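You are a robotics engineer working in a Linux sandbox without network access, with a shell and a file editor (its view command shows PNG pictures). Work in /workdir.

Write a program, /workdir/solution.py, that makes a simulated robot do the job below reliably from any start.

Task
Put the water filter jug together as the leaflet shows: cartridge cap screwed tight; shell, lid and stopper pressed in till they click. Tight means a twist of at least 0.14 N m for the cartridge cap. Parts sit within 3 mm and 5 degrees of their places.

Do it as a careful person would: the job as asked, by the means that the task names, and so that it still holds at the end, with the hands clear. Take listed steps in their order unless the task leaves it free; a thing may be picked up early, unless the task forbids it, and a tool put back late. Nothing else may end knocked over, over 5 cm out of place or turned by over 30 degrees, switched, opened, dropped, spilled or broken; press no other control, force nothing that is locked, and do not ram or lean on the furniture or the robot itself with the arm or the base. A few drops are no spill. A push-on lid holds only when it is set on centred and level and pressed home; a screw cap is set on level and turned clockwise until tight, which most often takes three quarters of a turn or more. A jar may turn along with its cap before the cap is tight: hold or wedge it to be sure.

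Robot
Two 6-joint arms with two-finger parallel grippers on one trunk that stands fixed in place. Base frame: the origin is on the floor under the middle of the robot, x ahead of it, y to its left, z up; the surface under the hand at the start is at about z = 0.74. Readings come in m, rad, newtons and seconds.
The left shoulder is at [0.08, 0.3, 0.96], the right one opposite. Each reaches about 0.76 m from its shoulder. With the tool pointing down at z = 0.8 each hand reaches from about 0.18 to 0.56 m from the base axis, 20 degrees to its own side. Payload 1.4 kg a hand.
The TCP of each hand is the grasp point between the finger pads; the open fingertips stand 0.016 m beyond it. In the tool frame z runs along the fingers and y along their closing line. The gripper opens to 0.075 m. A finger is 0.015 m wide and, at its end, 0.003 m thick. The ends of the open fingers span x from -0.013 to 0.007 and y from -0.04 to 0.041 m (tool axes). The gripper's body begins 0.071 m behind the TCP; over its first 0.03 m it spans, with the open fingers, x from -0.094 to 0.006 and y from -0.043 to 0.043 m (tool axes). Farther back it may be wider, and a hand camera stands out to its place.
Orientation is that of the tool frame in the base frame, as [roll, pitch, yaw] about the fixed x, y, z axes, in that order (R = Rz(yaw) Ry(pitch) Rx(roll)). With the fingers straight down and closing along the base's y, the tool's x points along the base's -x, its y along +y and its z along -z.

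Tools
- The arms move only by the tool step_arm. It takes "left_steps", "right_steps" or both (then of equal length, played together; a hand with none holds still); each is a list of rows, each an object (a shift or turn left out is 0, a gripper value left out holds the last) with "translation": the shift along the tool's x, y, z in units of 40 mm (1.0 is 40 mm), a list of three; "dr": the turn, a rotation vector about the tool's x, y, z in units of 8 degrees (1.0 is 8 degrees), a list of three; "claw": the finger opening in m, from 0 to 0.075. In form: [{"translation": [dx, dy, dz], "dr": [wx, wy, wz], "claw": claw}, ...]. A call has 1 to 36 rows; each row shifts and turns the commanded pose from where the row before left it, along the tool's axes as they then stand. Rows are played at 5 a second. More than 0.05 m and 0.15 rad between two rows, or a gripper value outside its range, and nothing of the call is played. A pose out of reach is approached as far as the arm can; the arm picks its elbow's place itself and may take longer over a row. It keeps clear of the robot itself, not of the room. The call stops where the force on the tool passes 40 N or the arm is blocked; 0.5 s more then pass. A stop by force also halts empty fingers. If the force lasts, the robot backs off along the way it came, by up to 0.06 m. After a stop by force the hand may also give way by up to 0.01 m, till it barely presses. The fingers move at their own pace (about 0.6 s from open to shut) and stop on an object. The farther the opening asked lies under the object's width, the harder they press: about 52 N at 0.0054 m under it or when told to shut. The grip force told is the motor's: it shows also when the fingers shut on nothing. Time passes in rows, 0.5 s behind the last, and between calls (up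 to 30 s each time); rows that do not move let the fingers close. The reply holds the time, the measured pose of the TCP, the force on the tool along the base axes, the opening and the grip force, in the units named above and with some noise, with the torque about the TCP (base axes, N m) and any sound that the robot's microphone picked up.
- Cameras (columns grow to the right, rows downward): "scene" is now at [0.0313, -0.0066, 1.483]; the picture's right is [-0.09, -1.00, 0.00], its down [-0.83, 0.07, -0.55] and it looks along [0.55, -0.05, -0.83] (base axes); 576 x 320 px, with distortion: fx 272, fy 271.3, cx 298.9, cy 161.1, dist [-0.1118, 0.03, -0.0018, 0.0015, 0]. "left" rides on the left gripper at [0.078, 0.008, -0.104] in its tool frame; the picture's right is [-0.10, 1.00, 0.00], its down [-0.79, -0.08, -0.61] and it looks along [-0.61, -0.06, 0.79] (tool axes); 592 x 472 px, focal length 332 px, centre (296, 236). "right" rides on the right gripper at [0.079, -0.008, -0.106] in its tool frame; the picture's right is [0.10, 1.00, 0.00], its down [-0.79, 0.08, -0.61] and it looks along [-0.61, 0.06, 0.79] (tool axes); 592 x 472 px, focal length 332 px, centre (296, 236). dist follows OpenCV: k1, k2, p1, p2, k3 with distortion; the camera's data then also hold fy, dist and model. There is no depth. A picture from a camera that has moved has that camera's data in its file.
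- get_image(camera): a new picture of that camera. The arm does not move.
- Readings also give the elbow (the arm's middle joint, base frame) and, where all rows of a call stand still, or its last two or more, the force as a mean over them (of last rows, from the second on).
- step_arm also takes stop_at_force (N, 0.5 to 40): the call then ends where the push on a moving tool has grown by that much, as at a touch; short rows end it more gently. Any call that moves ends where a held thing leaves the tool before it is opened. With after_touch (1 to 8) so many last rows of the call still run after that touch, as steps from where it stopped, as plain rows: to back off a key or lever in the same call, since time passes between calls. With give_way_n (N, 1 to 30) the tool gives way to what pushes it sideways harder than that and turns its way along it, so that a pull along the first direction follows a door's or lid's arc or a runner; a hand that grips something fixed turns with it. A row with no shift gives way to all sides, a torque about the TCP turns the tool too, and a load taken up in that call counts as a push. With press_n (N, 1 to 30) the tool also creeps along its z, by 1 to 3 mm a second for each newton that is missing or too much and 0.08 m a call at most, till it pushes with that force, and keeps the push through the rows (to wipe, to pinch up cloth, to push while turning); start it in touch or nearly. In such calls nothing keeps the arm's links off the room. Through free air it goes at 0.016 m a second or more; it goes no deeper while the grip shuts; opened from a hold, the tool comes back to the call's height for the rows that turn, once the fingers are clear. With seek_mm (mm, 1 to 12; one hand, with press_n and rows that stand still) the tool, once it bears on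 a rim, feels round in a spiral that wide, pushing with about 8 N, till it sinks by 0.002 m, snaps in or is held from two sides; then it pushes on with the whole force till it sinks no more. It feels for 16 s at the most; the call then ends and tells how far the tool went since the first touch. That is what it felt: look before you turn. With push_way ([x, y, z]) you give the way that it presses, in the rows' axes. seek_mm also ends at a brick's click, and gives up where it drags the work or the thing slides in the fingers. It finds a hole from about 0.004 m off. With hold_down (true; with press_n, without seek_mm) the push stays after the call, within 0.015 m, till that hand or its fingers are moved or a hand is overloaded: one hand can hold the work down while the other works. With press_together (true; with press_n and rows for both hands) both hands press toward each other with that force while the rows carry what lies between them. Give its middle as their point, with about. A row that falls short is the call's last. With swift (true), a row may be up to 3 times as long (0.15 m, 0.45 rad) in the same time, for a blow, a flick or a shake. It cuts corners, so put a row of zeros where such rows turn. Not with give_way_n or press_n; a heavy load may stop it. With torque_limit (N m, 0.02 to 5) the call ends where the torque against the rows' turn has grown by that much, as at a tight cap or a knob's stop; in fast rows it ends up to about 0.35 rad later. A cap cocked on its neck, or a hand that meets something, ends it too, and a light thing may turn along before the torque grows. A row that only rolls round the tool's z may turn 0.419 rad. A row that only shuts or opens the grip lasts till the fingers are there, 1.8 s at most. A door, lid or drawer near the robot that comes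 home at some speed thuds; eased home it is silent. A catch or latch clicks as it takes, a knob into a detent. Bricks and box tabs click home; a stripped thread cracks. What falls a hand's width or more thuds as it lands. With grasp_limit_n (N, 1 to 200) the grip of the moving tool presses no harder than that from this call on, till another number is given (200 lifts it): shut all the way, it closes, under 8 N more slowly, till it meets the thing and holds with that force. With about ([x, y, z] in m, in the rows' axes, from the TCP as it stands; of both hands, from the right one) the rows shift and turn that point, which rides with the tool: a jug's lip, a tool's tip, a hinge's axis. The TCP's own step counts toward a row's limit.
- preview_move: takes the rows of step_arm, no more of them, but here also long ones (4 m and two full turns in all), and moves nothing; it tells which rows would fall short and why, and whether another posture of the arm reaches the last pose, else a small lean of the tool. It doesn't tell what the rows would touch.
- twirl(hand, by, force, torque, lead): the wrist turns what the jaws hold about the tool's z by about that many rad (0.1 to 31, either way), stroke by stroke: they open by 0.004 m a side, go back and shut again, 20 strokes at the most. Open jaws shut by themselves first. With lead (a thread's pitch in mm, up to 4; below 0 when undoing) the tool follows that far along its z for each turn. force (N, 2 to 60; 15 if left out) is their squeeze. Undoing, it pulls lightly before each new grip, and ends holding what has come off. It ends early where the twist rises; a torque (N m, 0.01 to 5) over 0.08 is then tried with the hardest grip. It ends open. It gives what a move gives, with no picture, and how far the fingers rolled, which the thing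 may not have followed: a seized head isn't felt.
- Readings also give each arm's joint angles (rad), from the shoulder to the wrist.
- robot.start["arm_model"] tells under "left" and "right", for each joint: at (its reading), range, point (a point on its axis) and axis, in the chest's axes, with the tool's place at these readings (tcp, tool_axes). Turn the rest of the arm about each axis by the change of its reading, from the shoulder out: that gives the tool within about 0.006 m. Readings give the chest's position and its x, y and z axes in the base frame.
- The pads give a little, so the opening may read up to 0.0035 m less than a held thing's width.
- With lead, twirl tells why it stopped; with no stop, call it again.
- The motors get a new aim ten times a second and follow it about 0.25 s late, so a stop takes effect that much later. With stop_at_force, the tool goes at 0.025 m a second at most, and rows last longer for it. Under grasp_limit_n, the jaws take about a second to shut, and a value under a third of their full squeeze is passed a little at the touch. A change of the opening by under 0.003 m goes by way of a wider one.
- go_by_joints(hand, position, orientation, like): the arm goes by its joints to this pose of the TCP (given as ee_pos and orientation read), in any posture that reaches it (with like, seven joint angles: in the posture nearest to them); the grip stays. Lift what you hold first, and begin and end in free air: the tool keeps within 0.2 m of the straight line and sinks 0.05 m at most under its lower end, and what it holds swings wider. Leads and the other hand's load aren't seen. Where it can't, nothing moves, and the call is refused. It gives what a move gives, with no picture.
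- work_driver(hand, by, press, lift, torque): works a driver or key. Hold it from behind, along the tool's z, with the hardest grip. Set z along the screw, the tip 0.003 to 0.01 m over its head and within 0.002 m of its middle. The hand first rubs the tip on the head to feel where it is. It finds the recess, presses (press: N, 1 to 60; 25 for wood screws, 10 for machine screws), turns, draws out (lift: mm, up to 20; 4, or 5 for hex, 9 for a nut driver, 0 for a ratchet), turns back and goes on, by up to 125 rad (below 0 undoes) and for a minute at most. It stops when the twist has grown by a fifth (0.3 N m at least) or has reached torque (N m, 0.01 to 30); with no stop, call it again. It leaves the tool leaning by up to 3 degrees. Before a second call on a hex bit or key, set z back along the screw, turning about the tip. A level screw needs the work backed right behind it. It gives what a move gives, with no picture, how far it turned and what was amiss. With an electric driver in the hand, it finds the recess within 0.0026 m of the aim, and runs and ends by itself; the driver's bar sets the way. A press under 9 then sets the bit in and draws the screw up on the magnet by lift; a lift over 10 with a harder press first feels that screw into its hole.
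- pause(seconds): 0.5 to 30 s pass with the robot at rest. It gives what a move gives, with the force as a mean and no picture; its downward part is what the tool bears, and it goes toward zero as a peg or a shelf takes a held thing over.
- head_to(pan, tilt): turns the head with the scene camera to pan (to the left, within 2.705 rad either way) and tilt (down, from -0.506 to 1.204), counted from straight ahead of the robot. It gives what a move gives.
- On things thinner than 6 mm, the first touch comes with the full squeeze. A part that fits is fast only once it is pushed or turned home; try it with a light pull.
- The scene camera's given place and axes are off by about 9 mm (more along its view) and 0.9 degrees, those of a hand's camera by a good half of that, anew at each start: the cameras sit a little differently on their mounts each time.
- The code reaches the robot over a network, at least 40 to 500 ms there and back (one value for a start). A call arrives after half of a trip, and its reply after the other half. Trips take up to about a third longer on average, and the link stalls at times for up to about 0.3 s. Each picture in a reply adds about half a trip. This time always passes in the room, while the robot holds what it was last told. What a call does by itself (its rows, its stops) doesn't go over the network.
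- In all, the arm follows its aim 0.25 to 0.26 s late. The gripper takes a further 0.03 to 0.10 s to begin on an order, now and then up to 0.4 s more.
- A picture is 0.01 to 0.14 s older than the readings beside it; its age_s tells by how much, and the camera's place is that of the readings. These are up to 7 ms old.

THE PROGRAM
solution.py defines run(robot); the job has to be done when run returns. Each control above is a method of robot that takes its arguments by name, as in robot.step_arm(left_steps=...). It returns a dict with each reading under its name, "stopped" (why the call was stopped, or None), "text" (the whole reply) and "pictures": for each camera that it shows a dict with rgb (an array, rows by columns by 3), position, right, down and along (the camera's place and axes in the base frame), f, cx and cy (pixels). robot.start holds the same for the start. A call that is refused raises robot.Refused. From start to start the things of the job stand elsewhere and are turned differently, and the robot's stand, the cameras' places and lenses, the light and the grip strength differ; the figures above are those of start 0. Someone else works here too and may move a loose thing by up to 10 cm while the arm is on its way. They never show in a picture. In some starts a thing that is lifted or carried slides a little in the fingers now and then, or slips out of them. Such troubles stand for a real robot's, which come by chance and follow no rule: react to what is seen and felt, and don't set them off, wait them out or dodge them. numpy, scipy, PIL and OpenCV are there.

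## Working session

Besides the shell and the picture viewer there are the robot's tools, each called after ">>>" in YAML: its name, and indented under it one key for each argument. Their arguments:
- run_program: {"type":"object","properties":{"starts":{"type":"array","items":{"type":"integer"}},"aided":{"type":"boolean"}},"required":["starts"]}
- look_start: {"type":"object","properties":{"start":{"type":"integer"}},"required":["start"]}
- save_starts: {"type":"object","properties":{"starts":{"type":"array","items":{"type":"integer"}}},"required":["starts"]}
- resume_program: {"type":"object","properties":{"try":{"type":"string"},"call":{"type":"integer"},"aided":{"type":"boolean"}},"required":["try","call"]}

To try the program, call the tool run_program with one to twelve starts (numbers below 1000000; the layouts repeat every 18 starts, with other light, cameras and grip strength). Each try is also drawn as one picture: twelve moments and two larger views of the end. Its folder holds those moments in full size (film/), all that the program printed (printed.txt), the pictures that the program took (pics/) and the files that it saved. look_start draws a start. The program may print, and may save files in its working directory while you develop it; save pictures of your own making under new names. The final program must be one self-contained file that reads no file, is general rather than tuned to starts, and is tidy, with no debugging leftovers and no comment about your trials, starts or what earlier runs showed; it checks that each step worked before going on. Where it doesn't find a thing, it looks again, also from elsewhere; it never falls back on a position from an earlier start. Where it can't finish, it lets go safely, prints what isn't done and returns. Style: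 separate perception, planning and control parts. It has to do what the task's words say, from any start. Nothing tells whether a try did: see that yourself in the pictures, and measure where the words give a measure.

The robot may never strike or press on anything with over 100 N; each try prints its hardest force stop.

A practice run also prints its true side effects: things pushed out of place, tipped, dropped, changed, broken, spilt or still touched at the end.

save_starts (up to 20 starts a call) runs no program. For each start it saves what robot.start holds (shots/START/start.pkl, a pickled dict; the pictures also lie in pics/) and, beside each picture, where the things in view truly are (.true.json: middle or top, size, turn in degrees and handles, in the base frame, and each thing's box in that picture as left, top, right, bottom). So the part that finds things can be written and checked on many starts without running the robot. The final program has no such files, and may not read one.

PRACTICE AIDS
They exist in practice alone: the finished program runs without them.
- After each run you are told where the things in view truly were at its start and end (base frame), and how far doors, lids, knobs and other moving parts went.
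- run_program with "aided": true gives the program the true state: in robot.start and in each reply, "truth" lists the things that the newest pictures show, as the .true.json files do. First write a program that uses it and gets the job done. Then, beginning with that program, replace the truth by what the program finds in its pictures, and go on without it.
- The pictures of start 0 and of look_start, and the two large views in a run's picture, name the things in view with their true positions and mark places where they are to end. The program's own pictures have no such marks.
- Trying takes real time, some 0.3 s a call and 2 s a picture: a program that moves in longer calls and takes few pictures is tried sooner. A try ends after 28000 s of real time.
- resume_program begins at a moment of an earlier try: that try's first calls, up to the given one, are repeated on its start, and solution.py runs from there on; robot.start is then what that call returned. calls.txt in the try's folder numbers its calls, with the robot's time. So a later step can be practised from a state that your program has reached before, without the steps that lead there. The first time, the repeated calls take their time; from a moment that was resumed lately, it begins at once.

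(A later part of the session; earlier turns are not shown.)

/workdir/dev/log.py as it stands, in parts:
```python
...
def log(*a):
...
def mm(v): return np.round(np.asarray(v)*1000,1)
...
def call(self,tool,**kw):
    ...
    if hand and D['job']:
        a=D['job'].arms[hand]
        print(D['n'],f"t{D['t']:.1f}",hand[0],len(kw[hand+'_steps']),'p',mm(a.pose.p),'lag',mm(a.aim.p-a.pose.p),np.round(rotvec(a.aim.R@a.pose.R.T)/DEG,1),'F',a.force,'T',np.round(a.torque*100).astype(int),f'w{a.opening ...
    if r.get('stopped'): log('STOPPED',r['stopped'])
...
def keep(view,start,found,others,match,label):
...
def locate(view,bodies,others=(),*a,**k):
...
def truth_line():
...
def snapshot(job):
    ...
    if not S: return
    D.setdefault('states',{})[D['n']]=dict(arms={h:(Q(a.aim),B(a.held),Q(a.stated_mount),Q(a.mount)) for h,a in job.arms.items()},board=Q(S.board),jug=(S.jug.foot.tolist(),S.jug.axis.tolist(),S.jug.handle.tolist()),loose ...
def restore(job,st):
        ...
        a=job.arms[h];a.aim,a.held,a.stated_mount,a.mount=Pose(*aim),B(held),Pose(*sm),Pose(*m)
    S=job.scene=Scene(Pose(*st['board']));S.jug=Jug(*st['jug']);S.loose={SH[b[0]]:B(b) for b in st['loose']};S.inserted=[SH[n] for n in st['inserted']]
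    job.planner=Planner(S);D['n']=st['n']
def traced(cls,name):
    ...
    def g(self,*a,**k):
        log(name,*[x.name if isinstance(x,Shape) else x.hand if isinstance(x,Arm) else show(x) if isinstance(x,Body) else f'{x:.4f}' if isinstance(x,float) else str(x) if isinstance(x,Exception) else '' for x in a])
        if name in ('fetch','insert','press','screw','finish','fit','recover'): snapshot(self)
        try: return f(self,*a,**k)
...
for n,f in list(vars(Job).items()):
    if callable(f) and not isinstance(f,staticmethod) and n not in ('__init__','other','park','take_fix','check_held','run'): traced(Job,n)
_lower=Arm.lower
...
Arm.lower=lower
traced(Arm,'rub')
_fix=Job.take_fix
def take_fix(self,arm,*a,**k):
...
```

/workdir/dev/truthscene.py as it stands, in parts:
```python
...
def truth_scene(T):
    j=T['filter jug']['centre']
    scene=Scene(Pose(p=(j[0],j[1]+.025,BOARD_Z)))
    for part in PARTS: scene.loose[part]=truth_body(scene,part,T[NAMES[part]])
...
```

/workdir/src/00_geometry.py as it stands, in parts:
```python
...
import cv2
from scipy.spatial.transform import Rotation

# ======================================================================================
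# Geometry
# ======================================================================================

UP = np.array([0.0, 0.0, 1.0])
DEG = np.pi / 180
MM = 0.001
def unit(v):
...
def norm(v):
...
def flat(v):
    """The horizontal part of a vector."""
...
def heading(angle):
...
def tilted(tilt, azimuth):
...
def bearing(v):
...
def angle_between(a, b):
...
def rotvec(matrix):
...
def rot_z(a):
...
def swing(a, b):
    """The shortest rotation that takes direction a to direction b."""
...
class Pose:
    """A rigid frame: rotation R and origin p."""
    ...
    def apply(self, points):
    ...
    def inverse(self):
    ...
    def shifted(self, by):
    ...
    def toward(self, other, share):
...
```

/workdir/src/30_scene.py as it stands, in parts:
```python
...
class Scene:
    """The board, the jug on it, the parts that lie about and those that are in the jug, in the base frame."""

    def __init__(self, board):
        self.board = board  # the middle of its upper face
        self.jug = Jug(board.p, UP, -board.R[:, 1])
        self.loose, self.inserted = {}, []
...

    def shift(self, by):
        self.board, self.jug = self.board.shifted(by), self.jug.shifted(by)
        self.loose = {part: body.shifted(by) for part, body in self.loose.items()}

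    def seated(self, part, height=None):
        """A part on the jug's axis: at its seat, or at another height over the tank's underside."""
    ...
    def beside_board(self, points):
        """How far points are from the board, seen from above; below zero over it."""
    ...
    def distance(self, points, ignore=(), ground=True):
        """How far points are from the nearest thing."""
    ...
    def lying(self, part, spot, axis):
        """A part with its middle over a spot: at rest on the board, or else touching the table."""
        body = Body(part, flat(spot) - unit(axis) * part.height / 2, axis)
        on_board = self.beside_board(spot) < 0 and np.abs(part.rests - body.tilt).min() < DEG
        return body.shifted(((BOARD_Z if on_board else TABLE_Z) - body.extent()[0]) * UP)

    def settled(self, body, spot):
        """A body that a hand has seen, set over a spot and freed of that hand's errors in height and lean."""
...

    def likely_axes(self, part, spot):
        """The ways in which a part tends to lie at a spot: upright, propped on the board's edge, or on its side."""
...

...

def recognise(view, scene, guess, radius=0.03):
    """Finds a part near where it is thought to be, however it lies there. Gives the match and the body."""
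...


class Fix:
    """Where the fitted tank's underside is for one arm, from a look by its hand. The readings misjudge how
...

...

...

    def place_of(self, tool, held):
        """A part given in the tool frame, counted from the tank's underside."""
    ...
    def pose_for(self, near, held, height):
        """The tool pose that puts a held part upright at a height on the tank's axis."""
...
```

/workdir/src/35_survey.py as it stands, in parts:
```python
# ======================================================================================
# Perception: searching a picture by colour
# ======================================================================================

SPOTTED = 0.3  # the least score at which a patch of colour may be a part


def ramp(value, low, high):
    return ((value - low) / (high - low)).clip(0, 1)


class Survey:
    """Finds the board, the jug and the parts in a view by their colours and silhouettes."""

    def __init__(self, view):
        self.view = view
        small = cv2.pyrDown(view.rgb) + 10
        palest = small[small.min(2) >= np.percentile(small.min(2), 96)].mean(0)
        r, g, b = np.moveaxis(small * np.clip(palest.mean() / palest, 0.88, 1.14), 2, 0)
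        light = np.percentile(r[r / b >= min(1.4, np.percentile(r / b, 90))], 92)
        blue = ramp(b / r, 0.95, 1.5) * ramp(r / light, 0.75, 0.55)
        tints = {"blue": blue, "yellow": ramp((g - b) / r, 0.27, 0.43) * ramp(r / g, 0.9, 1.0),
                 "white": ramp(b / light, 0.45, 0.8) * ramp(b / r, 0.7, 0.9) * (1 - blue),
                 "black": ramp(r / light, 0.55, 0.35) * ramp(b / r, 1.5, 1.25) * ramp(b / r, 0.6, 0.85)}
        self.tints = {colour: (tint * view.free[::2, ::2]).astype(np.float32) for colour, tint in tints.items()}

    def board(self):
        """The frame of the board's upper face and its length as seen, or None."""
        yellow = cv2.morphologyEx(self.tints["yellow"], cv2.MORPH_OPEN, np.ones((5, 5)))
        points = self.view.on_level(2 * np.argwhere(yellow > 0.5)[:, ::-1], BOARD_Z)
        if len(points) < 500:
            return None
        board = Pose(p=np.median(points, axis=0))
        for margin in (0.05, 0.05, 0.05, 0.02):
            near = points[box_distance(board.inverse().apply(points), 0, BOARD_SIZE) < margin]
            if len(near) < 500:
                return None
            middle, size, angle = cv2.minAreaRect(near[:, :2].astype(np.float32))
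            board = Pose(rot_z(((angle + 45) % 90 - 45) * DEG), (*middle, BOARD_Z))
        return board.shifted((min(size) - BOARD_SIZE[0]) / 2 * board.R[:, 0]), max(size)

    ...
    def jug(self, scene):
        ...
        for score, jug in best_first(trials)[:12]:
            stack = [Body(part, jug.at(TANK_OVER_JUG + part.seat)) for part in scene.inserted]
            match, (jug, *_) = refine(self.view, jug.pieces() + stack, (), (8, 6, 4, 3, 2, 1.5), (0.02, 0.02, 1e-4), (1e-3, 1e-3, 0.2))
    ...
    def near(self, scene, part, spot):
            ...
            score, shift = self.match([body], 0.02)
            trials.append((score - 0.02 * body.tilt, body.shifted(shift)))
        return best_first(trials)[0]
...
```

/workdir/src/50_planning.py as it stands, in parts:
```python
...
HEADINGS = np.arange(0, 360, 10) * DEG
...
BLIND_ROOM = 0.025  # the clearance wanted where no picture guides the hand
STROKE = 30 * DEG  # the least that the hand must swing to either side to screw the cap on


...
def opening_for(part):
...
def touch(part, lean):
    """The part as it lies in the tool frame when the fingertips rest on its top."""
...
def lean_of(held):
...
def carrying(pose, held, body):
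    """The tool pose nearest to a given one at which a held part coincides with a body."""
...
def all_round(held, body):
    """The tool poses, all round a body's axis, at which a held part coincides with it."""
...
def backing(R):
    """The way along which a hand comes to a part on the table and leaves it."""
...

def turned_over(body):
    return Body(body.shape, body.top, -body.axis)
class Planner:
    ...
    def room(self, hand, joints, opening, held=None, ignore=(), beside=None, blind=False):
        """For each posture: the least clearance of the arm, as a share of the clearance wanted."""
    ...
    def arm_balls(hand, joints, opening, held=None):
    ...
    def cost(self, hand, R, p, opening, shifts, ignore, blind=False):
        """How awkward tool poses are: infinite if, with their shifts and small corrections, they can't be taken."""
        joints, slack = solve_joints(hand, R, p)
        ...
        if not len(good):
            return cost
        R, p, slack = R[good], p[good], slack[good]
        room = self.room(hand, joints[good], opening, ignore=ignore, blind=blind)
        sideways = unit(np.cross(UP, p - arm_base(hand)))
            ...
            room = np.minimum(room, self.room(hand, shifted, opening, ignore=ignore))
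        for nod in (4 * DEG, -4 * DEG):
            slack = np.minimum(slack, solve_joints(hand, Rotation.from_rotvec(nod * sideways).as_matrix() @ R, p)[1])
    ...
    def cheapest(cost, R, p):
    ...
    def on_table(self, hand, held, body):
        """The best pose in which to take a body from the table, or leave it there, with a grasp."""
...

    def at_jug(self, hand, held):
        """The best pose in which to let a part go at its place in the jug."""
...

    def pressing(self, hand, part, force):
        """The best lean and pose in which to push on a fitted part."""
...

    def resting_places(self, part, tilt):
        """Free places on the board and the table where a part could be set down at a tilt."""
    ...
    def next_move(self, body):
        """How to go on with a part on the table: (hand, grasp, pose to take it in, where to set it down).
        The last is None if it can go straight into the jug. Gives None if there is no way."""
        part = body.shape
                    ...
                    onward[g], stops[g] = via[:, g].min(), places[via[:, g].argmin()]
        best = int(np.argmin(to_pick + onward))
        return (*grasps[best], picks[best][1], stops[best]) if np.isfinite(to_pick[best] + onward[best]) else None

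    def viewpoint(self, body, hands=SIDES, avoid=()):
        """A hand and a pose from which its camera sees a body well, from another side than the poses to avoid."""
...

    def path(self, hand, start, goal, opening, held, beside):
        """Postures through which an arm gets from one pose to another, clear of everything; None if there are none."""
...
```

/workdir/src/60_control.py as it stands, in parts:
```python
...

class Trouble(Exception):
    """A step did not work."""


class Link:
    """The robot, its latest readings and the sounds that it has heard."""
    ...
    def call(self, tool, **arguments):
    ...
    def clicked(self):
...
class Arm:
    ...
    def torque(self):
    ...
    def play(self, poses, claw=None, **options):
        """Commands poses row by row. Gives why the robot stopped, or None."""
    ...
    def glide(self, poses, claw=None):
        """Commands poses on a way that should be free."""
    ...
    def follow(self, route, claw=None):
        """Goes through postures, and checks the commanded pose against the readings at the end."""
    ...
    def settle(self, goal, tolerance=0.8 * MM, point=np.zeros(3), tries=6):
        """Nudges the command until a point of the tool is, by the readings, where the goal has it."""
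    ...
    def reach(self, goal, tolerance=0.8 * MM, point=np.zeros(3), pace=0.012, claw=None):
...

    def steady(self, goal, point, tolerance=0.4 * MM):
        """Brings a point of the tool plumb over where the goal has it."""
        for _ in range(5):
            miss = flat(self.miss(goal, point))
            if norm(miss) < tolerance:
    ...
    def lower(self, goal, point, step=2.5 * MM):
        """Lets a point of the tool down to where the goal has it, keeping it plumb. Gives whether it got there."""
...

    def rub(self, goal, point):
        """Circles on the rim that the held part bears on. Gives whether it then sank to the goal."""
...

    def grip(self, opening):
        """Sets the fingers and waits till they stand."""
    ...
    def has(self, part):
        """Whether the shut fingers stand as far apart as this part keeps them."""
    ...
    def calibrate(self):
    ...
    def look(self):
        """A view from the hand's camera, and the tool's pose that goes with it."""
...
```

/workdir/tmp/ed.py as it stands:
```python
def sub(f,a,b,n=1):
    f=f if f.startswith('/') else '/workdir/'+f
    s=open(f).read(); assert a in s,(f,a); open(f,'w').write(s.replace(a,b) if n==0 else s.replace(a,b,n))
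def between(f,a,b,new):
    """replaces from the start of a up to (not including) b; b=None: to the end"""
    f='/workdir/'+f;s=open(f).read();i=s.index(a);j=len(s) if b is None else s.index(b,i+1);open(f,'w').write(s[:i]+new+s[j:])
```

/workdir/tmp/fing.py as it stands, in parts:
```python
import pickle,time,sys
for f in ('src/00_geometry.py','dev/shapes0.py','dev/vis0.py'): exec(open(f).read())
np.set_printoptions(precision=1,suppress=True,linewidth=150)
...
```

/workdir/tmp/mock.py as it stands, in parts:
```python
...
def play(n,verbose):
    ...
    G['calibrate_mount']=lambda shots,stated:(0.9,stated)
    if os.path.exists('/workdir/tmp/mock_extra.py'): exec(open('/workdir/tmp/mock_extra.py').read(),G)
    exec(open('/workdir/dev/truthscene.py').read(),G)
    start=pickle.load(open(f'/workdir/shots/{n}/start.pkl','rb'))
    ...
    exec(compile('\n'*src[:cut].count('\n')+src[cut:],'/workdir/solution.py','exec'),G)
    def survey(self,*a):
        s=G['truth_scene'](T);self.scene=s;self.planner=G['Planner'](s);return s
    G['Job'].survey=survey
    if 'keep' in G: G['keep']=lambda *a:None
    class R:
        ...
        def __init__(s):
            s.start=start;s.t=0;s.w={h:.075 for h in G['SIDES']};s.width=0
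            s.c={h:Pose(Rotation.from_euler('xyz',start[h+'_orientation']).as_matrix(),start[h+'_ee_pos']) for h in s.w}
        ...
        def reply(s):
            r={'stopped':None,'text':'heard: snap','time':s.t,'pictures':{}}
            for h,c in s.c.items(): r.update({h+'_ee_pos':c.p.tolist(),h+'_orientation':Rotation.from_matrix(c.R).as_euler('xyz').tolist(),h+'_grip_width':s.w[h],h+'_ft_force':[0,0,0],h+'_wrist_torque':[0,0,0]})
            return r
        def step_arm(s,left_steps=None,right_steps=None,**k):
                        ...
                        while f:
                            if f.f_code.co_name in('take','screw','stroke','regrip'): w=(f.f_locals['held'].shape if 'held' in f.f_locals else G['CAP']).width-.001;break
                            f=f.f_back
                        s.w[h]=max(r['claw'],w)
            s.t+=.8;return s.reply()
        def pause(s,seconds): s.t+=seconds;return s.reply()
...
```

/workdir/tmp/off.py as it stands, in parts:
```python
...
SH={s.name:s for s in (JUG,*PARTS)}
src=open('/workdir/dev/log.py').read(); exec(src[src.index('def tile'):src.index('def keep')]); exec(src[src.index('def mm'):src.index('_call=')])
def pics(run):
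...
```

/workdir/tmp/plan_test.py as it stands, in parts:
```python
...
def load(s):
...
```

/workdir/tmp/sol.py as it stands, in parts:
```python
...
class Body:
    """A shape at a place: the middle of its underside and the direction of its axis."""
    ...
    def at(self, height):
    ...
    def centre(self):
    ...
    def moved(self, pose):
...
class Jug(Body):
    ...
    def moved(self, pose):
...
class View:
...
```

View /workdir/tmp/a.png

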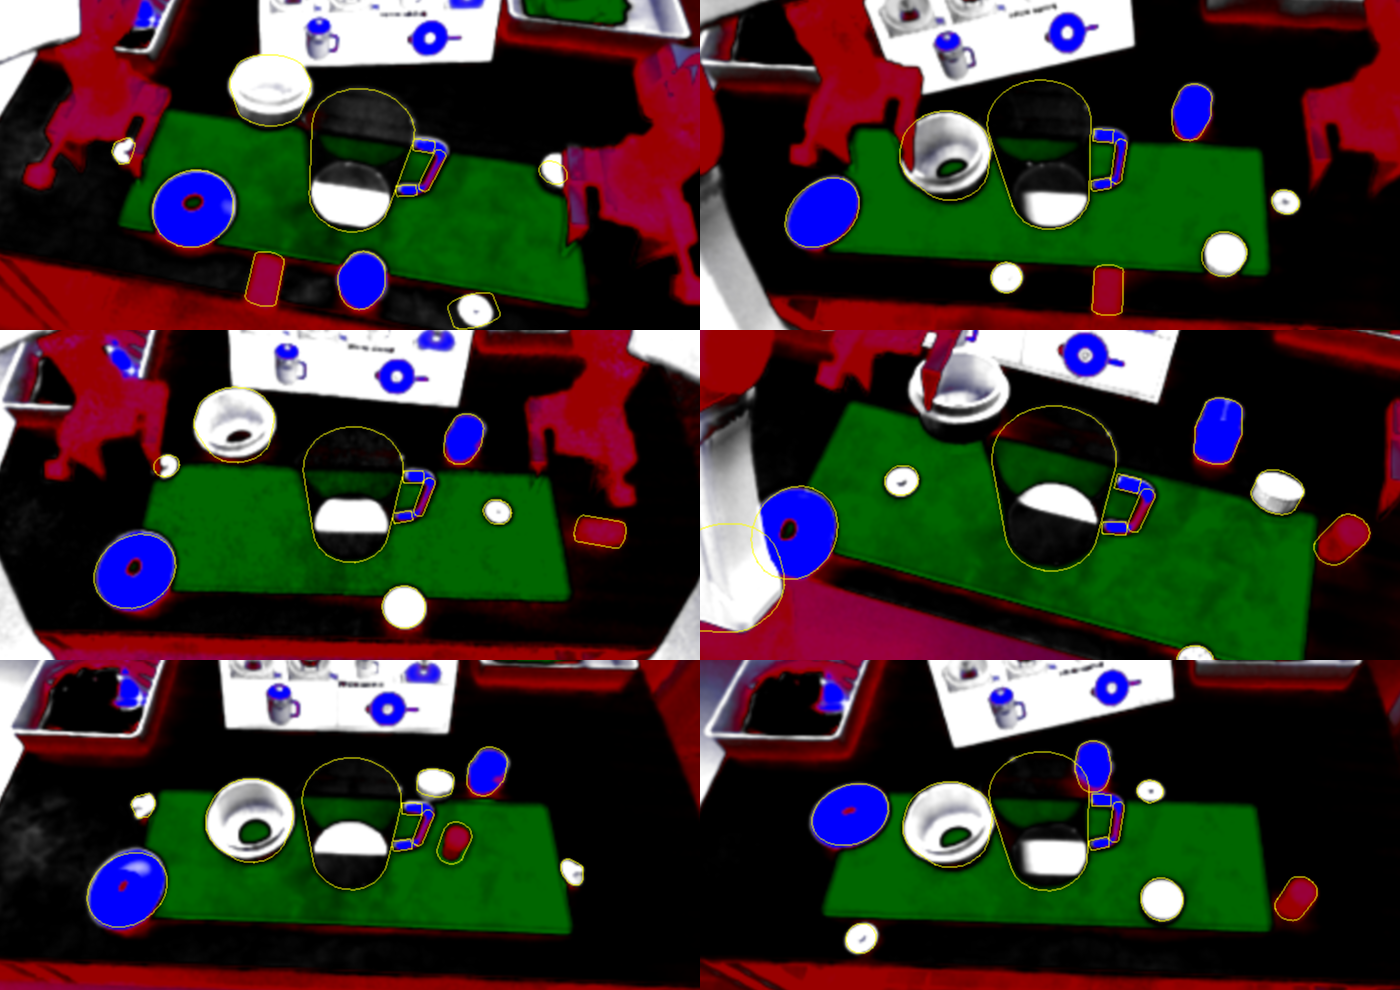

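```bash
cd /workdir/tmp && python - <<'E'
from ed import *
sub('src/35_survey.py','score - 0.02 * body.tilt, body.shifted(shift)','score - 0.04 * body.tilt, body.shifted(shift)')
sub('src/35_survey.py','''            stack = [Body(part, jug.at(''','''            jug = jug.shifted(self.match(jug.pieces()[1:], 0.015)[1])
            stack = [Body(part, jug.at(''')
sub('src/35_survey.py','* board.R[:, 0]), max(size)','* board.R[:, 0]), max(size) + 4 * MM')
sub('src/30_scene.py','''    def __init__(self, board):
        self.board = board  # the middle of its upper face
''','''    def __init__(self, board, eye):
        self.board = board  # the middle of its upper face
        self.eye = eye  # the place of the head's camera
''')
sub('src/30_scene.py','''        self.board, self.jug = self.board.shifted(by), self.jug.shifted(by)
''','''        self.board, self.eye, self.jug = self.board.shifted(by), self.eye + by, self.jug.shifted(by)
''')
sub('dev/truthscene.py','BOARD_Z)))','BOARD_Z)),np.array([.03,0,1.48]))')
sub('src/30_scene.py','self.beside_board(spot) < 0 and','self.beside_board(spot) < 0.4 * part.radius and')
between('src/30_scene.py','    def settled(self','    def likely_axes','''    def settled(self, body, guess):
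        """A body that a hand has seen, freed of that hand's errors: at rest, and in the line in which the head saw it."""
        rest = min(body.shape.rests, key=lambda tilt: abs(tilt - body.tilt))
        axis = tilted(rest, bearing(body.axis)) if abs(rest - body.tilt) < 6 * DEG else body.axis
        if norm(flat(body.centre - guess.centre)) > 0.025:
            return self.lying(body.shape, body.centre, axis)
        body, sight = self.lying(body.shape, guess.centre, axis), guess.centre - self.eye
        return body.shifted(flat(sight) * (body.centre - guess.centre)[2] / sight[2])

''')
between('src/30_scene.py','def recognise(','class Fix','''def recognise(view, scene, guess, radius=0.035):
    """Finds what lies where a part is thought to be: that part or one like it, in any likely way.
    Gives the match and the body."""
    others = scene.bodies([guess.shape])
    window = view.f * radius / norm(guess.centre - view.camera.p)
    fits = [(0.0, [guess])]
    for part in PARTS:
        if part.colour == guess.shape.colour and abs(part.radius - guess.shape.radius) < 0.01 and part not in scene.inserted:
            trials = []
            for axis in [guess.axis] + scene.likely_axes(part, guess.centre):
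                trials += slide(view, [scene.lying(part, guess.centre, axis)], others, window, 1)
            fits += [locate(view, start, others, 0.014, 0.2) for _, start in best_first(trials)[:4]]
    match, (body,) = max(fits, key=lambda fit: fit[0] - 0.04 * fit[1][0].tilt)
    return match, body


def seat_of(view, tank, part, others):
    """Finds a part on the axis of the tank. Gives the match, its height over the tank's underside and its tilt there."""
    starts = [Body(part, tank.at(part.seat + rise), tank.axis) for rise in np.arange(-2, 13, 2) * MM]
    match, (body,) = best_first(refine(view, [start], others, (3, 2, 1.5, 1), (5e-5, 5e-5, 0.01), 0.05) for start in starts)[0]
    return match, float((body.foot - tank.foot) @ tank.axis), angle_between(body.axis, tank.axis)


def tank_offset(view, stack, handle):
    """Finds the jug's wall under the tank and what is on it. Gives the match and the tank's offset from the jug's axis."""
    tank = stack[0]
    jug = Jug(tank.at(-TANK_OVER_JUG), tank.axis, handle)
    starts = [jug] + [jug.shifted(3 * MM * heading(azimuth)) for azimuth in np.arange(8) * np.pi / 4]
    match, (jug,) = best_first(refine(view, [start], stack, (2, 1.5, 1, 1), (0.005, 0.005, 1e-5), 1e-3) for start in starts)[0]
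    return match, flat(tank.at(TANK.mouth) - jug.top)


''')
P='src/50_planning.py'
sub(P,'''STROKE = 30 * DEG  # the least that the hand must swing to either side to screw the cap on
''','''CRAMPED = 20.0  # the cost of a pose that leaves no room for corrections
CAMERA_IN_TOOL = np.array([0.079, 0, -0.106])
''')
between(P,'        for nod in (4 * DEG','        return cost\n\n    @static','''        possible = (slack > 0) & (room > 0)
        for nod in (4 * DEG, -4 * DEG):
            slack = np.minimum(slack, solve_joints(hand, Rotation.from_rotvec(nod * sideways).as_matrix() @ R, p)[1])
        strain = 2 * np.exp(-slack / 0.12) + 6 * np.exp(-2.2 * room.clip(0)) + 0.12 * (joints[good, 4:] ** 2).sum(1)
        cost[good] = np.where(possible, strain + CRAMPED * ((slack < 0.01) | (room < 0.15)), np.inf)
''')
sub(P,"infinite if, with their shifts and small corrections, they can't be taken","infinite if they can't be taken, or not with their shifts")
between(P,'    def at_jug(self','    def pressing','''    def round_jug(self, hand, held, opening):
        """The cost of each pose, all round, in which a hand holds a part at its place in the jug, and those poses."""
        part, lean = held.shape, lean_of(held)
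        R, p = all_round(held, self.scene.seated(part, part.release))
        excess = 1.5 * (abs(lean - 10 * DEG) / (part.lean - 10 * DEG)) ** 3 + CRAMPED * (abs(lean) > part.lean + 5 * DEG)
        return self.cost(hand, R, p, opening, [headroom(part)], [part, JUG]) + excess, R, p

    def at_jug(self, hand, held):
        """The best pose in which to let a part go at its place in the jug."""
        return self.cheapest(*self.round_jug(hand, held, held.shape.width))

    def turning(self, part):
        """How best to turn a fitted part clockwise: the hand, the grasp, the first pose and the angle of a stroke."""
        options = []
        for hand in SIDES:
            for held in (grasp(part, lean) for lean in np.arange(0, 41, 5) * DEG):
                cost, R, p = self.round_jug(hand, held, part.width + 0.012)
                for steps in (3, 4, 6, 8):
                    worst = np.max([np.roll(cost, k) for k in range(steps + 2)], axis=0)
                    total, pose = self.cheapest(worst + 12 / steps, R, p)
                    options.append((total, hand, held, pose, steps * HEADINGS[1]))
        return least_awkward(options)

''')
between(P,'    def pressing(self','    def resting_places','''    def pressing(self, part, force):
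        """How best to push on a fitted part: the hand, the part as it then lies under the fingers, and the pose."""
        options, body = [], self.scene.seated(part)
        for hand in SIDES:
            for lean in np.arange(10, 46, 5) * DEG:
                R, p = all_round(touch(part, lean), body)
                cost, pose = self.cheapest(self.cost(hand, R, p, part.press, [0.06 * UP], [part, JUG]), R, p)
                if np.isfinite(cost):
                    slack = slack_at(hand, pushing_aim(hand, pose, -force * UP, body.top))
                    options.append((cost + 3 * np.exp(-slack / 0.15) + 2 * lean, hand, touch(part, lean), pose))
        return least_awkward(options)

    def laying_aside(self, hand, held):
        """Where best to set a held part down."""
        places = [place for tilt in held.shape.rests for place in self.resting_places(held.shape, tilt)]
        return least_awkward([(self.on_table(hand, held, place)[0] + 3 * place.tilt, place) for place in places])[0]

''')
sub(P,'''def turned_over(body):''','''def headroom(part):
    """The way from where a part is let go in the jug up to where it is clear of everything there."""
    return (max(TANK.height * (part is not TANK), part.mouth) + 0.022 - part.release) * UP


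def least_awkward(options):
    cost, *choice = min(options, key=lambda option: option[0], default=[np.inf])
    if not np.isfinite(cost):
        raise Trouble("neither hand can get there")
    return choice


def turned_over(body):''')
between(P,'    def viewpoint(self','    def path(self','''    def viewpoint(self, body, hands=SIDES, avoid=(), lean=0.0, distance=0.19):
        """A hand and a pose from which its camera sees a body well, from another side than the poses to avoid."""
        options, target = [], body.centre
        for hand in hands:
            yaws, leans, farther = (a.ravel() for a in np.meshgrid(
                bearing(target - arm_base(hand)) + np.arange(-90, 91, 15) * DEG, np.arange(-10, 41, 10) * DEG, (0, 0.04, 0.09)))
            R = np.array([tool_axes(a, b) for a, b in zip(yaws, leans)])
            camera = target - R @ unit([-0.45, 0, 0.9]) * (distance + body.shape.height / 2 + farther)[:, None]
            p = camera - R @ CAMERA_IN_TOOL
            cost = 2 * self.cost(hand, R, p, MAX_OPENING, [], [], blind=True) + 5 * (leans - lean) ** 2 + 12 * farther
            line = target + np.linspace(0.1, 0.9, 9)[:, None, None] * (camera - target)
            gap = self.scene.distance(line.reshape(-1, 3), [body.shape], ground=False).reshape(9, -1).min(0)
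            cost += 2 * np.exp(-gap.clip(-0.01) / 0.012)
            for pose in avoid:
                cost += 4 * np.exp(-np.linalg.norm(camera - pose.apply(CAMERA_IN_TOOL), axis=1) / 0.06)
            least, pose = self.cheapest(cost, R, p)
            options.append((least, hand, pose))
        return least_awkward(options)

''')
sub(P,'''        The last is None if it can go straight into the jug. Gives None if there is no way."""''','''        The last is None if it can go straight into the jug."""''')
between(P,'        best = int(np.argmin(to_pick + onward))','    def viewpoint','''        return least_awkward([(cost + rest, hand, held, pose, stop)
                              for (cost, pose), rest, (hand, held), stop in zip(picks, onward, grasps, stops)])

''')
C='src/60_control.py'
sub(C,'''class Trouble(Exception):
    """A step did not work."""


''','')
sub('src/00_geometry.py','''from scipy.spatial.transform import Rotation

''','''from scipy.spatial.transform import Rotation


class Trouble(Exception):
    """A step did not work."""


''')
between(C,'    def rub(self','    def grip(self','''    def bear_down(self, point, most):
        """Pushes down at a point of the tool, harder and harder, till something clicks."""
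        pose = self.pose
        for force in range(4, most + 1, 2):
            if self.link.clicked() or self.play([pushing_aim(self.hand, pose, -force * UP, pose.apply(point))]):
                break
        self.line(pose, 0.02)

    def twist(self, point, span, push, limit):
        """Turns clockwise about the upright through a point of the tool, pushing down and yielding otherwise.
        Gives whether the torque rose to the limit and stayed there."""
        start, turned, strained = self.pose, 0.0, 0
        for _ in range(int(2 * span / TWIST_STEP)):
            rest = start.turned(rot_z(-turned), start.apply(point)).toward(self.pose, 0.7)
            pivot = rest.apply(point)
            self.glide([pushing_aim(self.hand, rest.turned(rot_z(-TWIST_STEP), pivot), -push * UP, pivot)])
            turned = -rotvec(self.pose.R @ start.R.T)[2]
            strained = strained + 1 if self.torque[2] > limit else 0
            if strained == 3 or (turned > span - TWIST_STEP / 2 and not strained):
                break
        self.glide([self.pose])
        return strained == 3

''')
sub(C,'''class Link:''','''TWIST_STEP = 5 * DEG


class Link:''')
open('/workdir/src/70_job.py','w').write('''# ======================================================================================
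# Control: the job
# ======================================================================================

SEEN = 0.42  # the least match at which a part counts as found
PANS = (0.05, 0.45, -0.35)
HARDEST_PUSH = 26  # N
TIGHT = 0.3  # N m as read: the twist that is asked for, the joints' friction and a margin
CENTRED = 1.5 * MM


def parking(hand):
    yaw = 70 * DEG * SIDES[hand]
    return Pose(tool_axes(yaw, 10 * DEG), arm_base(hand) + 0.3 * heading(yaw) + 0.05 * UP)


class Job:
    def __init__(self, robot):
        self.link = Link(robot)
        self.arms = {hand: Arm(self.link, hand) for hand in SIDES}
        self.scene = self.planner = None
        self.head_error = np.zeros(3)  # from where the head's camera is said to be to where it is
        self.done = []

    # ---------------------------------------------------------------- getting about

    def travel(self, arm, goal, opening=None):
        other = next(other for other in self.arms.values() if other is not arm)
        if goal.gap(parking(arm.hand))[0] > 0.01:
            self.park(other)
        centres, sizes, _ = self.planner.arm_balls(other.hand, joints_at(other.hand, other.pose)[None], other.opening)
        route = self.planner.path(arm.hand, arm.aim, goal, max(arm.opening, opening or 0), arm.held, (centres[0], sizes))
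        if route is None:
            raise Trouble("there is no clear way for the arm")
        arm.follow(route, opening)

    def park(self, arm):
        if arm.pose.gap(parking(arm.hand))[0] > 0.03:
            self.travel(arm, parking(arm.hand))

    def withdraw(self, arm):
        """Takes the strain off an arm, lets go of what it should not lift, and raises it."""
        if arm.pose.gap(parking(arm.hand))[0] < 0.03:
            return
        arm.play([arm.pose])
        if not arm.held or not arm.has(arm.held.shape) or arm.held.shape in self.scene.inserted:
            self.let_go(arm)
        for lift in (0.09, 0.06, 0.03):
            if slack_at(arm.hand, arm.aim.shifted(lift * UP)) > 0:
                return arm.line(arm.aim.shifted(lift * UP))

    # ---------------------------------------------------------------- looking

    def prepare(self):
        for arm in self.arms.values():
            match = arm.calibrate()
            start, end = joints_at(arm.hand, arm.aim), joints_at(arm.hand, parking(arm.hand))
            arm.follow([start, np.r_[start[0], end[1:]], end])
            if match < 0.7:
                arm.calibrate()
        self.scene = self.find_board()
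        self.planner = Planner(self.scene)
        self.survey()
        self.register()

    def overview(self, pan):
        for arm in self.arms.values():
            self.park(arm)
        self.link.call("head_to", pan=pan, tilt=1.02)
        picture = self.link.picture("scene")
        return Survey(View(picture, camera_of(picture).shifted(self.head_error), zoom=2))

    def find_board(self):
        for pan in PANS:
            survey = self.overview(pan)
            found, camera = survey.board(), survey.view.camera
            if found and abs(found[1] / BOARD_SIZE[1] - 1) < 0.08:
                self.head_error = (camera.p[2] - BOARD_Z) * (BOARD_SIZE[1] / found[1] - 1) * UP
                survey.view.camera = camera.shifted(self.head_error)
                return Scene(survey.board()[0], survey.view.camera.p)
        raise Trouble("the board is not to be seen")

    def survey(self, wanted=None):
        """Sees from the head where the jug and the loose parts are by now; turns it if the jug or a wanted part is missing."""
        taken = self.scene.inserted + [arm.held.shape for arm in self.arms.values() if arm.held]
        for pan in PANS:
            survey = self.overview(pan)
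            match, jug = survey.jug(self.scene)
            if match > 0.3:
                self.scene.jug = jug
            survey.update(self.scene, [part for part in PARTS if part not in taken])
            if match > 0.3 and wanted in (None, *self.scene.loose):
                return

    def look_at(self, body, avoid, **wishes):
        hand, pose = self.planner.viewpoint(body, avoid=avoid, **wishes)
        avoid.append(pose)
        self.travel(self.arms[hand], pose, MAX_OPENING)
        return self.arms[hand].look()

    def register(self):
        """Shifts what the head has seen to where the hands find the jug."""
        tried, shifts = [], []
        for hand in 2 * list(SIDES):
            view, tool = self.look_at(self.scene.jug, tried, hands=[hand], distance=0.22)
            match, (jug, *_) = locate(view, self.scene.jug.pieces(), self.scene.bodies([JUG]), 0.045, 0.05)
            if match > 0.35:
                shifts.append(flat(Fix(tool, jug).origin - self.scene.jug.foot))
            if len(shifts) == 2:
                break
        if not shifts:
            raise Trouble("the jug is not to be seen")
        self.scene.shift(np.mean(shifts, axis=0))
        self.head_error += np.mean(shifts, axis=0)

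    def search(self, part):
        """Finds a patch that may be the part: from the head, or else with the hands all over the table."""
        self.survey(part)
        for x, y in ((0.13, 0), (0.13, 0.3), (0.13, -0.3), (-0.1, -0.3), (-0.12, 0), (-0.1, 0.3)):
            if part not in self.scene.loose:
                spot = self.scene.lying(part, self.scene.board.apply([x, y, 0]), UP)
                Survey(self.look_at(spot, [], distance=0.3)[0]).update(self.scene, [part])
        if part not in self.scene.loose:
            raise Trouble(f"the {part.name} is not to be seen")
        return self.scene.loose[part]

    def examine(self, part):
        """Finds a part, and makes sure with a close look what it is and how it lies."""
        self.scene.ruled_out.clear()
        for _ in range(5):
            guess, tried = self.search(part), []
            for _ in range(2):
                match, body = recognise(self.look_at(guess, tried)[0], self.scene, guess)
                if match > SEEN:
                    break
            del self.scene.loose[part]
            if match > SEEN:
                self.scene.loose[body.shape] = self.scene.settled(body, guess)
            if part in self.scene.loose:
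                return
            self.scene.ruled_out.append((part, guess.centre))
        raise Trouble(f"the {part.name} is not to be found")

    def check_held(self, arm, view, tool, others=()):
        """Sees how the part lies in the fingers by now."""
        part, expected = arm.held.shape, [arm.held.moved(tool)]
        if not arm.has(part):
            raise Trouble(f"the {part.name} is not in the hand")
        if len(outline(view, expected, others)[0]) > 0.5 * len(outline(view, expected)[0]):
            match, (body,) = locate(view, expected, others, 0.008)
            if match > 0.3:
                arm.held = body.moved(tool.inverse())

    def take_fix(self, arm, fix=None, sight=None):
        """Looks at the jug and what is in it, and at the part in the hand."""
        view, tool = sight or arm.look()
        guess = fix or Fix(tool, self.scene.seated(TANK))
        bodies = [guess.expected(tool, Body(part, part.seat * UP)) for part in self.scene.inserted]
        jug = guess.expected(tool, Jug(-TANK_OVER_JUG * UP, UP, self.scene.jug.handle))
        hosts = [body for body in bodies if body.shape is TANK or body.shape is LID in self.done] or jug.pieces()
        others = [body for body in bodies if body not in hosts]
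        if arm.held:
            self.check_held(arm, view, tool, bodies)
            others.append(arm.held.moved(tool))
        for radius in (0.006, 0.025) if fix else (0.025,):
            match, (host, *_) = locate(view, hosts, others, radius, 2.5 * radius)
            if match > 0.35:
                return Fix(tool, host if bodies else Body(TANK, host.at(TANK_OVER_JUG), host.axis))
            if fix and not bodies:
                return fix
        raise Trouble("the jug is not where it was")

    def check_seat(self, arm, part, leeway):
        """Makes sure that a part sits level, and no more than the leeway over its seat."""
        view, tool = arm.look()
        fix = self.take_fix(arm, sight=(view, tool))
        if part in (TANK, BLOCK):  # the fix has found the tank; the screen's height will tell of the block under it
            return
        tank, *others = (fix.expected(tool, Body(other, other.seat * UP)) for other in self.scene.inserted if other is not part)
        match, height, tilt = seat_of(view, tank, part, [tank, *others])
        if match < 0.3 or abs(height - part.seat) > leeway or tilt > 6 * DEG:
            raise Trouble(f"the {part.name} does not sit in its place")

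    # ---------------------------------------------------------------- taking and leaving

    def take(self, arm, held, pose):
        part = held.shape
        self.travel(arm, pose.shifted(0.045 * backing(pose.R)), opening_for(part))
        body, others = held.moved(pose), self.scene.bodies([part])
        for standoff, radius in ((0.022, 0.03), (0.0, 0.008)):
            view, tool = arm.look()
            match, (body,) = locate(view, [body], others, radius)
            if match < SEEN:
                raise Trouble(f"the {part.name} is not where it was")
            goal = carrying(pose, held, body)
            arm.reach(goal.shifted(standoff * backing(goal.R)), 1.2 * MM + standoff / 10)
        arm.grip(0)
        if not arm.has(part):
            raise Trouble(f"the fingers missed the {part.name}")
        arm.held = held
        del self.scene.loose[part]
        arm.line(arm.aim.shifted(0.04 * UP))
        self.check_held(arm, *arm.look(), others)

    def put_down(self, arm, place):
        part = arm.held.shape
        (pose,) = least_awkward([self.planner.on_table(arm.hand, arm.held, place)])
        self.travel(arm, pose.shifted(0.04 * UP))
        self.check_held(arm, *arm.look())
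        pose = carrying(pose, arm.held, place)
        arm.reach(pose.shifted(0.014 * UP), 2 * MM)
        arm.lower(pose.shifted(-0.014 * UP), arm.held.foot)
        self.scene.loose[part] = place
        self.let_go(arm, opening_for(part))
        arm.line(arm.aim.shifted(0.045 * backing(pose.R)))

    def let_go(self, arm, opening=None):
        arm.held = None
        arm.play([arm.aim.shifted(max(0.0, arm.pose.p[2] - arm.aim.p[2]) * UP)])
        arm.grip(opening or min(MAX_OPENING, arm.opening + 0.011))

    def fetch(self, part):
        """Gets a part into a hand, in a grasp with which it can be fitted. Gives that arm."""
        for _ in range(5):
            self.examine(part)
            hand, held, pose, stop = self.planner.next_move(self.scene.loose[part])
            self.take(self.arms[hand], held, pose)
            if stop is None:
                return self.arms[hand]
            self.put_down(self.arms[hand], stop)
        raise Trouble(f"the {part.name} can't be brought upright")

    # ---------------------------------------------------------------- fitting

    def hover(self, arm, pose):
        """Brings the held part over the jug. The tank would hide the jug, so the arm comes in from the side, looking."""
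        aside = 0.14 * arm.held.foot[1] / TANK.wall / norm(flat(pose.p - arm_base(arm.hand)))
        self.travel(arm, pose.turned(rot_z(aside), arm_base(arm.hand)))
        fix, height = None, arm.held.shape.release + headroom(arm.held.shape)[2]
        for share in (0.5, 0) if arm.held.shape is TANK else (0,):
            fix = self.take_fix(arm, fix)
            arm.line(fix.pose_for(pose, arm.held, height).turned(rot_z(share * aside), arm_base(arm.hand)))
        return fix

    def enter(self, arm, near, fix):
        """Lets the held part down through or over the rim. If it bears on the rim, tries again a little aside."""
        part = arm.held.shape
        ahead = unit(flat(-near.R[:, 0]))
        for forward, sideways in 1.4 * MM * np.array([(0, 0), (0, 0), (-1, 0), (1, 0), (0, 1), (0, -1), (-2, 0), (2, 0)]):
            def goal(height):
                return fix.pose_for(near, arm.held, height).shifted(forward * ahead + sideways * np.cross(UP, ahead)), arm.held.foot

            arm.reach(goal(part.mouth + 0.009)[0], 1.5 * MM, arm.held.foot, 0.008)
            fix = self.take_fix(arm, fix)
            arm.reach(goal(part.mouth + 0.007)[0], 1.5 * MM, arm.held.foot, 0.008)
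            arm.lower(*goal(part.mouth + 0.003))
            arm.steady(*goal(part.mouth + 0.003))
            if arm.lower(*goal(part.mouth - 0.005)):
                arm.lower(*goal(part.release - MM), 6 * MM)
            if arm.miss(*goal(min((part.mouth + part.release) / 2, part.release + 0.006)))[2] > 0:
                return
        raise Trouble(f"the {part.name} does not go in")

    def insert(self, arm):
        part = arm.held.shape
        (near,) = least_awkward([self.planner.at_jug(arm.hand, arm.held)])
        self.link.heard.clear()
        self.enter(arm, near, self.hover(arm, near.shifted(headroom(part))))
        self.scene.inserted.append(part)
        if part in (LID, STOPPER):
            arm.bear_down(arm.held.top, HARDEST_PUSH)
        self.let_go(arm)
        arm.line(arm.aim.shifted(headroom(part)))
        self.check_seat(arm, part, 7 * MM if part is CAP else 4 * MM)

    def press(self, part):
        """Pushes on a part with the fingertips till it clicks."""
        hand, touching, near = self.planner.pressing(part, HARDEST_PUSH)
        arm = self.arms[hand]
        self.travel(arm, near.shifted(0.06 * UP), part.press)
        fix = self.take_fix(arm)
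        arm.reach(fix.pose_for(near, touching, part.seat + 0.012), 1.5 * MM, touching.top)
        fix = self.take_fix(arm, fix)
        arm.lower(fix.pose_for(near, touching, part.seat - 0.003), touching.top)
        arm.bear_down(touching.top, HARDEST_PUSH)
        arm.line(arm.aim.shifted(0.06 * UP))
        self.check_seat(arm, part, 3 * MM)

    def clasp(self, arm, held, near, fix=None):
        """Shuts the fingers on a part that is in the jug."""
        part = held.shape
        if fix is None:
            self.travel(arm, near.shifted(headroom(part)), part.width + 0.012)
            fix = self.take_fix(arm)
            arm.reach(fix.pose_for(near, held, part.release + part.height - part.tips + 0.008), 1.5 * MM)
        arm.reach(fix.pose_for(near, held, (part.seat + part.release) / 2), 2 * MM)
        fix = self.take_fix(arm, fix)
        arm.settle(fix.pose_for(near, held, (part.seat + part.release) / 2))
        arm.grip(0)
        if not arm.has(part):
            raise Trouble(f"the fingers missed the {part.name}")
        return fix

    def screw(self):
        """Turns the cap stroke by stroke till it is tight. Pushing down keeps the tank from turning along."""
        hand, held, first, span = self.planner.turning(CAP)
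        arm, fix = self.arms[hand], None
        for turns in np.arange(0, 3, span / (2 * np.pi)):
            fix = self.clasp(arm, held, first, fix)
            tight = arm.twist(held.centre, span, max(6.0, 4 * turns), TIGHT)
            self.let_go(arm)
            if tight:
                arm.line(arm.aim.shifted(headroom(CAP)))
                return self.check_seat(arm, CAP, 2 * MM)
        raise Trouble("the cartridge cap does not get tight")

    def measure_tank(self):
        """How far the tank sits off the jug's axis. Each hand looks from its side, and sees best across its sight."""
        weights, total, tried = 1e-3 * np.eye(3), np.zeros(3), []
        for hand in SIDES:
            for _ in range(2):
                view, _ = self.look_at(self.scene.jug, tried, hands=[hand], lean=30 * DEG, distance=0.21)
                found, stack = locate(view, [self.scene.seated(part) for part in (TANK, LID, STOPPER)], (), 0.035, 0.05)
                match, offset = tank_offset(view, stack, self.scene.jug.handle)
                if min(found, match) > 0.35:
                    sight = unit(flat(stack[0].foot - view.camera.p))
                    weight = np.eye(3) - 0.9 * np.outer(sight, sight)
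                    weights, total = weights + weight, total + weight @ offset
                    break
        if not total.any():
            raise Trouble("the jug's wall is not to be seen")
        return np.linalg.solve(weights, total)

    def centre_tank(self):
        """The tank has some play in the jug: slides it to the middle by the stopper's knob."""
        for _ in range(5):
            offset = self.measure_tank()
            if norm(offset) < CENTRED:
                return
            hand, held, near, span = self.planner.turning(STOPPER)
            arm = self.arms[hand]
            fix = self.clasp(arm, held, near.turned(rot_z(-span / 2), self.scene.jug.foot))
            at_ease, shift = arm.aim, -offset - flat(fix.place_of(arm.pose, held).top) @ np.outer(*2 * [arm.pose.R[:, 1]])
            arm.steady(arm.pose.shifted(shift), held.top, tries=10)
            arm.glide([at_ease.shifted(shift)])
            self.let_go(arm)
            arm.line(arm.aim.shifted(headroom(STOPPER)))
        raise Trouble("the tank does not stay in the middle of the jug")

    # ---------------------------------------------------------------- the whole job

    def fit(self, part):
        if part not in self.scene.inserted:
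            self.insert(self.fetch(part))
        if part is CAP:
            self.screw()
        elif part.press is not None and not self.link.clicked():
            self.press(part)
            if not self.link.clicked():
                raise Trouble(f"the {part.name} does not click")

    def recover(self, part):
        """Frees the hands after a step that failed, and finds out what has become of the part."""
        for arm in self.arms.values():
            self.withdraw(arm)
        self.survey()
        for arm in self.arms.values():
            if arm.held:
                self.put_down(arm, self.planner.laying_aside(arm.hand, arm.held))

    def run(self):
        self.prepare()
        for part in PARTS:
            for attempt in range(3):
                try:
                    if attempt:
                        self.recover(part)
                    self.fit(part)
                    break
                except Trouble:
                    if attempt == 2:
                        raise
            self.done.append(part)
        self.centre_tank()
        for arm in self.arms.values():
            self.park(arm)


def run(robot):
    Job(robot).run()
''')
sub(C,'def steady(self, goal, point, tolerance=0.4 * MM):','def steady(self, goal, point, tolerance=0.4 * MM, tries=5):')
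sub(C,'''        for _ in range(5):
            miss = flat''','''        for _ in range(tries):
            miss = flat''')
L='dev/log.py'
sub(L,"traced(Arm,'rub')\n","""_twist=Arm.twist
def twist(self,*a,**k):
    n0=D['n'];D['tz']=[];r=_twist(self,*a,**k);log('  twist',r,f'push {a[2]:.0f} span {a[1]/DEG:.0f} Tz',*D['tz']);return r
Arm.twist=twist
_bear=Arm.bear_down
def bear_down(self,*a,**k):
    n0=D['n'];_bear(self,*a,**k);log('  bear_down steps',D['n']-n0-1,'clicked',self.link.clicked())
Arm.bear_down=bear_down
_seat,_toff=seat_of,tank_offset
def seat_of(view,tank,part,others):
    m,h,t=_seat(view,tank,part,others);b=Body(part,tank.at(h),tank.axis);keep(view,[b],[b],others,m,'seat');log(f'  SEAT {part.name} {m:.2f} h {h*1000:.1f} tilt {t/DEG:.1f}');return m,h,t
def tank_offset(view,stack,handle):
    m,o=_toff(view,stack,handle);j=Jug(stack[0].at(-TANK_OVER_JUG)-o,stack[0].axis,handle);keep(view,[j],[j],stack,m,'offset');log(f'  OFFSET {m:.2f}',mm(o),'sight',np.round(unit(stack[0].foot-view.camera.p),1));truth_line();return m,o
_upd,_sj=Survey.update,Survey.jug
def update(self,scene,parts):
    _upd(self,scene,parts);log('  SURVEY',*[f"{p.name.split()[-1]} {mm(scene.loose[p].centre[:2]).astype(int)}" if p in scene.loose else p.name+' --' for p in parts])
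def sjug(self,scene):
    m,j=_sj(self,scene);log(f'  JUG {m:.2f}',mm(j.foot[:2]),f'{bearing(j.handle)/DEG:.0f}');return m,j
Survey.update,Survey.jug=update,sjug
""")
sub(L,"        a=D['job'].arms[hand]\n","        a=D['job'].arms[hand];D.setdefault('tz',[]).append(int(round(a.torque[2]*100)))\n")
sub(L,"'take_fix','check_held','run')","'take_fix','check_held','run','overview','travel','let_go','hover','search')")
sub(L,"board=Q(S.board),","board=Q(S.board),eye=S.eye.tolist(),head=job.head_error.tolist(),done=[p.name for p in job.done],heard=list(job.link.heard),")
sub(L,"Scene(Pose(*st['board']));","Scene(Pose(*st['board']),np.array(st['eye']));job.head_error=np.array(st['head']);job.done=[SH[n] for n in st['done']];job.link.heard=list(st['heard']);")
sub(L,"'finish','fit','recover')","'centre_tank','fit','recover')")
M='tmp/mock.py'
sub(M,"""    def survey(self,*a):
        s=G['truth_scene'](T);self.scene=s;self.planner=G['Planner'](s);return s
    G['Job'].survey=survey
""","""    G['Job'].find_board=lambda self:G['truth_scene'](T)
""")
sub(M,"    if os.path.exists('/workdir/tmp/mock_extra.py')","""    G['Survey'].update=lambda *a:None;G['Survey'].jug=lambda s,scene:(.6,scene.jug)
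    G['seat_of']=lambda v,t,part,o:(.8,part.seat,0);offs=[1e-4,1e-4,.003,.003]
    G['tank_offset']=lambda *a:(.8,np.array([offs.pop() if offs else 1e-4,0,0]))
    if os.path.exists('/workdir/tmp/mock_extra.py')""")
sub(M,"('take','screw','stroke','regrip')","('take','clasp')")
sub(M,"h+'_wrist_torque':[0,0,0]","h+'_wrist_torque':[0,0,.4*(s.tw>115)]")
sub(M,"s.width=0","s.tw=0")
sub(M,"            s.t+=.8;return","            s.tw+=sys._getframe(5).f_code.co_name=='twist' or sys._getframe(4).f_code.co_name=='twist';s.t+=.8;return")
E
cd .. && python build.py truthscene log && OMP_NUM_THREADS=1 python tmp/mock.py 0 1 2 3 4 5 6 7 8 9 10 11 12 13 14 15 16 17 2>&1 | tail -40
cat > tmp/t.py <<'E'
from off import *
exec(open('/workdir/dev/truthscene.py').read())
for run in ('009_start0','009_start3','009_start5','009_start10','009_start12'):
    n=int(run.split('start')[-1]);T={t['name']:t for g in glob.glob(f'/workdir/shots/{n}/pics/*.true.json') for t in json.load(open(g))['things']}
    out=[]
    for v,r in fits(run,lambda r:r['label']=='examine' and r['name'] in('screen','stopper','cartridge cap')):
        sc=truth_scene(T);g=r['start'][0];ms=[]
        for p in (SCREEN,STOPPER,CAP):
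            sc.inserted=[q for q in (SCREEN,STOPPER,CAP) if q is not p];t0=time.time();m,b=recognise(v,sc,g);ms.append(f'{m:.2f}/{b.tilt/DEG:.0f}')
        out.append(f"{g.shape.name[-3:]} {' '.join(ms)}")
    for v,r in fits(run,lambda r:r['label']=='take_fix' and r['name']=='tank'):
        t=r['found'][0];o=[b.moved(Pose(swing(r['start'][0].axis,t.axis))) for b in r['others']]
        if not o or v.camera.p[2]<1.09 or abs((r['others'][-1].foot-r['start'][0].foot)@t.axis-o[-1].shape.seat)>.004: continue
        o=[Body(b.shape,t.at(b.shape.seat),t.axis) for b in o];m,h,ti=seat_of(v,t,o[-1].shape,[t]+o[:-1]);out.append(f'S {o[-1].shape.name[-5:]} {m:.2f} {h*1000:.1f} {ti/DEG:.1f}')
    print(run[4:],' | '.join(out))
E
cd tmp; OMP_NUM_THREADS=1 python t.py
```

```text
0: calls 471 sim 641 wall 7 cpu 7
1: calls 473 sim 649 wall 12 cpu 12
2: calls 506 sim 711 wall 11 cpu 11
3: calls 438 sim 580 wall 5 cpu 5
4: calls 474 sim 657 wall 9 cpu 9
5: calls 471 sim 636 wall 6 cpu 6
6: calls 534 sim 727 wall 10 cpu 10
7: EXC Trouble('neither hand can get there')
calls 185 sim 270 wall 9 cpu 9
8: calls 471 sim 631 wall 11 cpu 11
9: EXC Trouble('neither hand can get there')
calls 148 sim 216 wall 21 cpu 21
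10: calls 440 sim 592 wall 4 cpu 4
11: calls 500 sim 658 wall 8 cpu 8
12: calls 438 sim 581 wall 5 cpu 5
13: calls 440 sim 589 wall 4 cpu 4
14: EXC Trouble('neither hand can get there')
calls 186 sim 275 wall 8 cpu 8
15: calls 471 sim 631 wall 7 cpu 7
16: calls 442 sim 598 wall 5 cpu 5
17: calls 472 sim 651 wall 7 cpu 7
start0 een 0.72/3 0.46/2 0.19/89 | cap 0.38/43 0.35/34 0.75/3 | per 0.67/1 0.81/2 0.66/83 | S shell 0.55 -32.2 0.8 | S lid 0.27 67.4 2.4 | S lid 0.23 69.1 3.1 | S opper 0.17 80.4 0.4 | S opper 0.24 81.1 0.6
start3 een 0.64/21 0.51/24 0.30/96 | cap 0.29/10 0.25/6 0.74/20 | S shell 0.45 -34.0 0.9
start5 een 0.81/25 0.48/25 0.21/94 | cap 0.24/30 0.27/51 0.78/3 | S shell 0.61 -33.7 0.7 | S block 0.50 -19.4 2.0
start10 een 0.64/5 0.42/6 0.21/31 | cap 0.26/16 0.29/51 0.76/3 | S shell 0.56 -32.2 0.4 | S block 0.46 -19.0 0.5
start12 een 0.69/5 0.45/2 0.24/92 | cap 0.26/34 0.25/32 0.74/4
```

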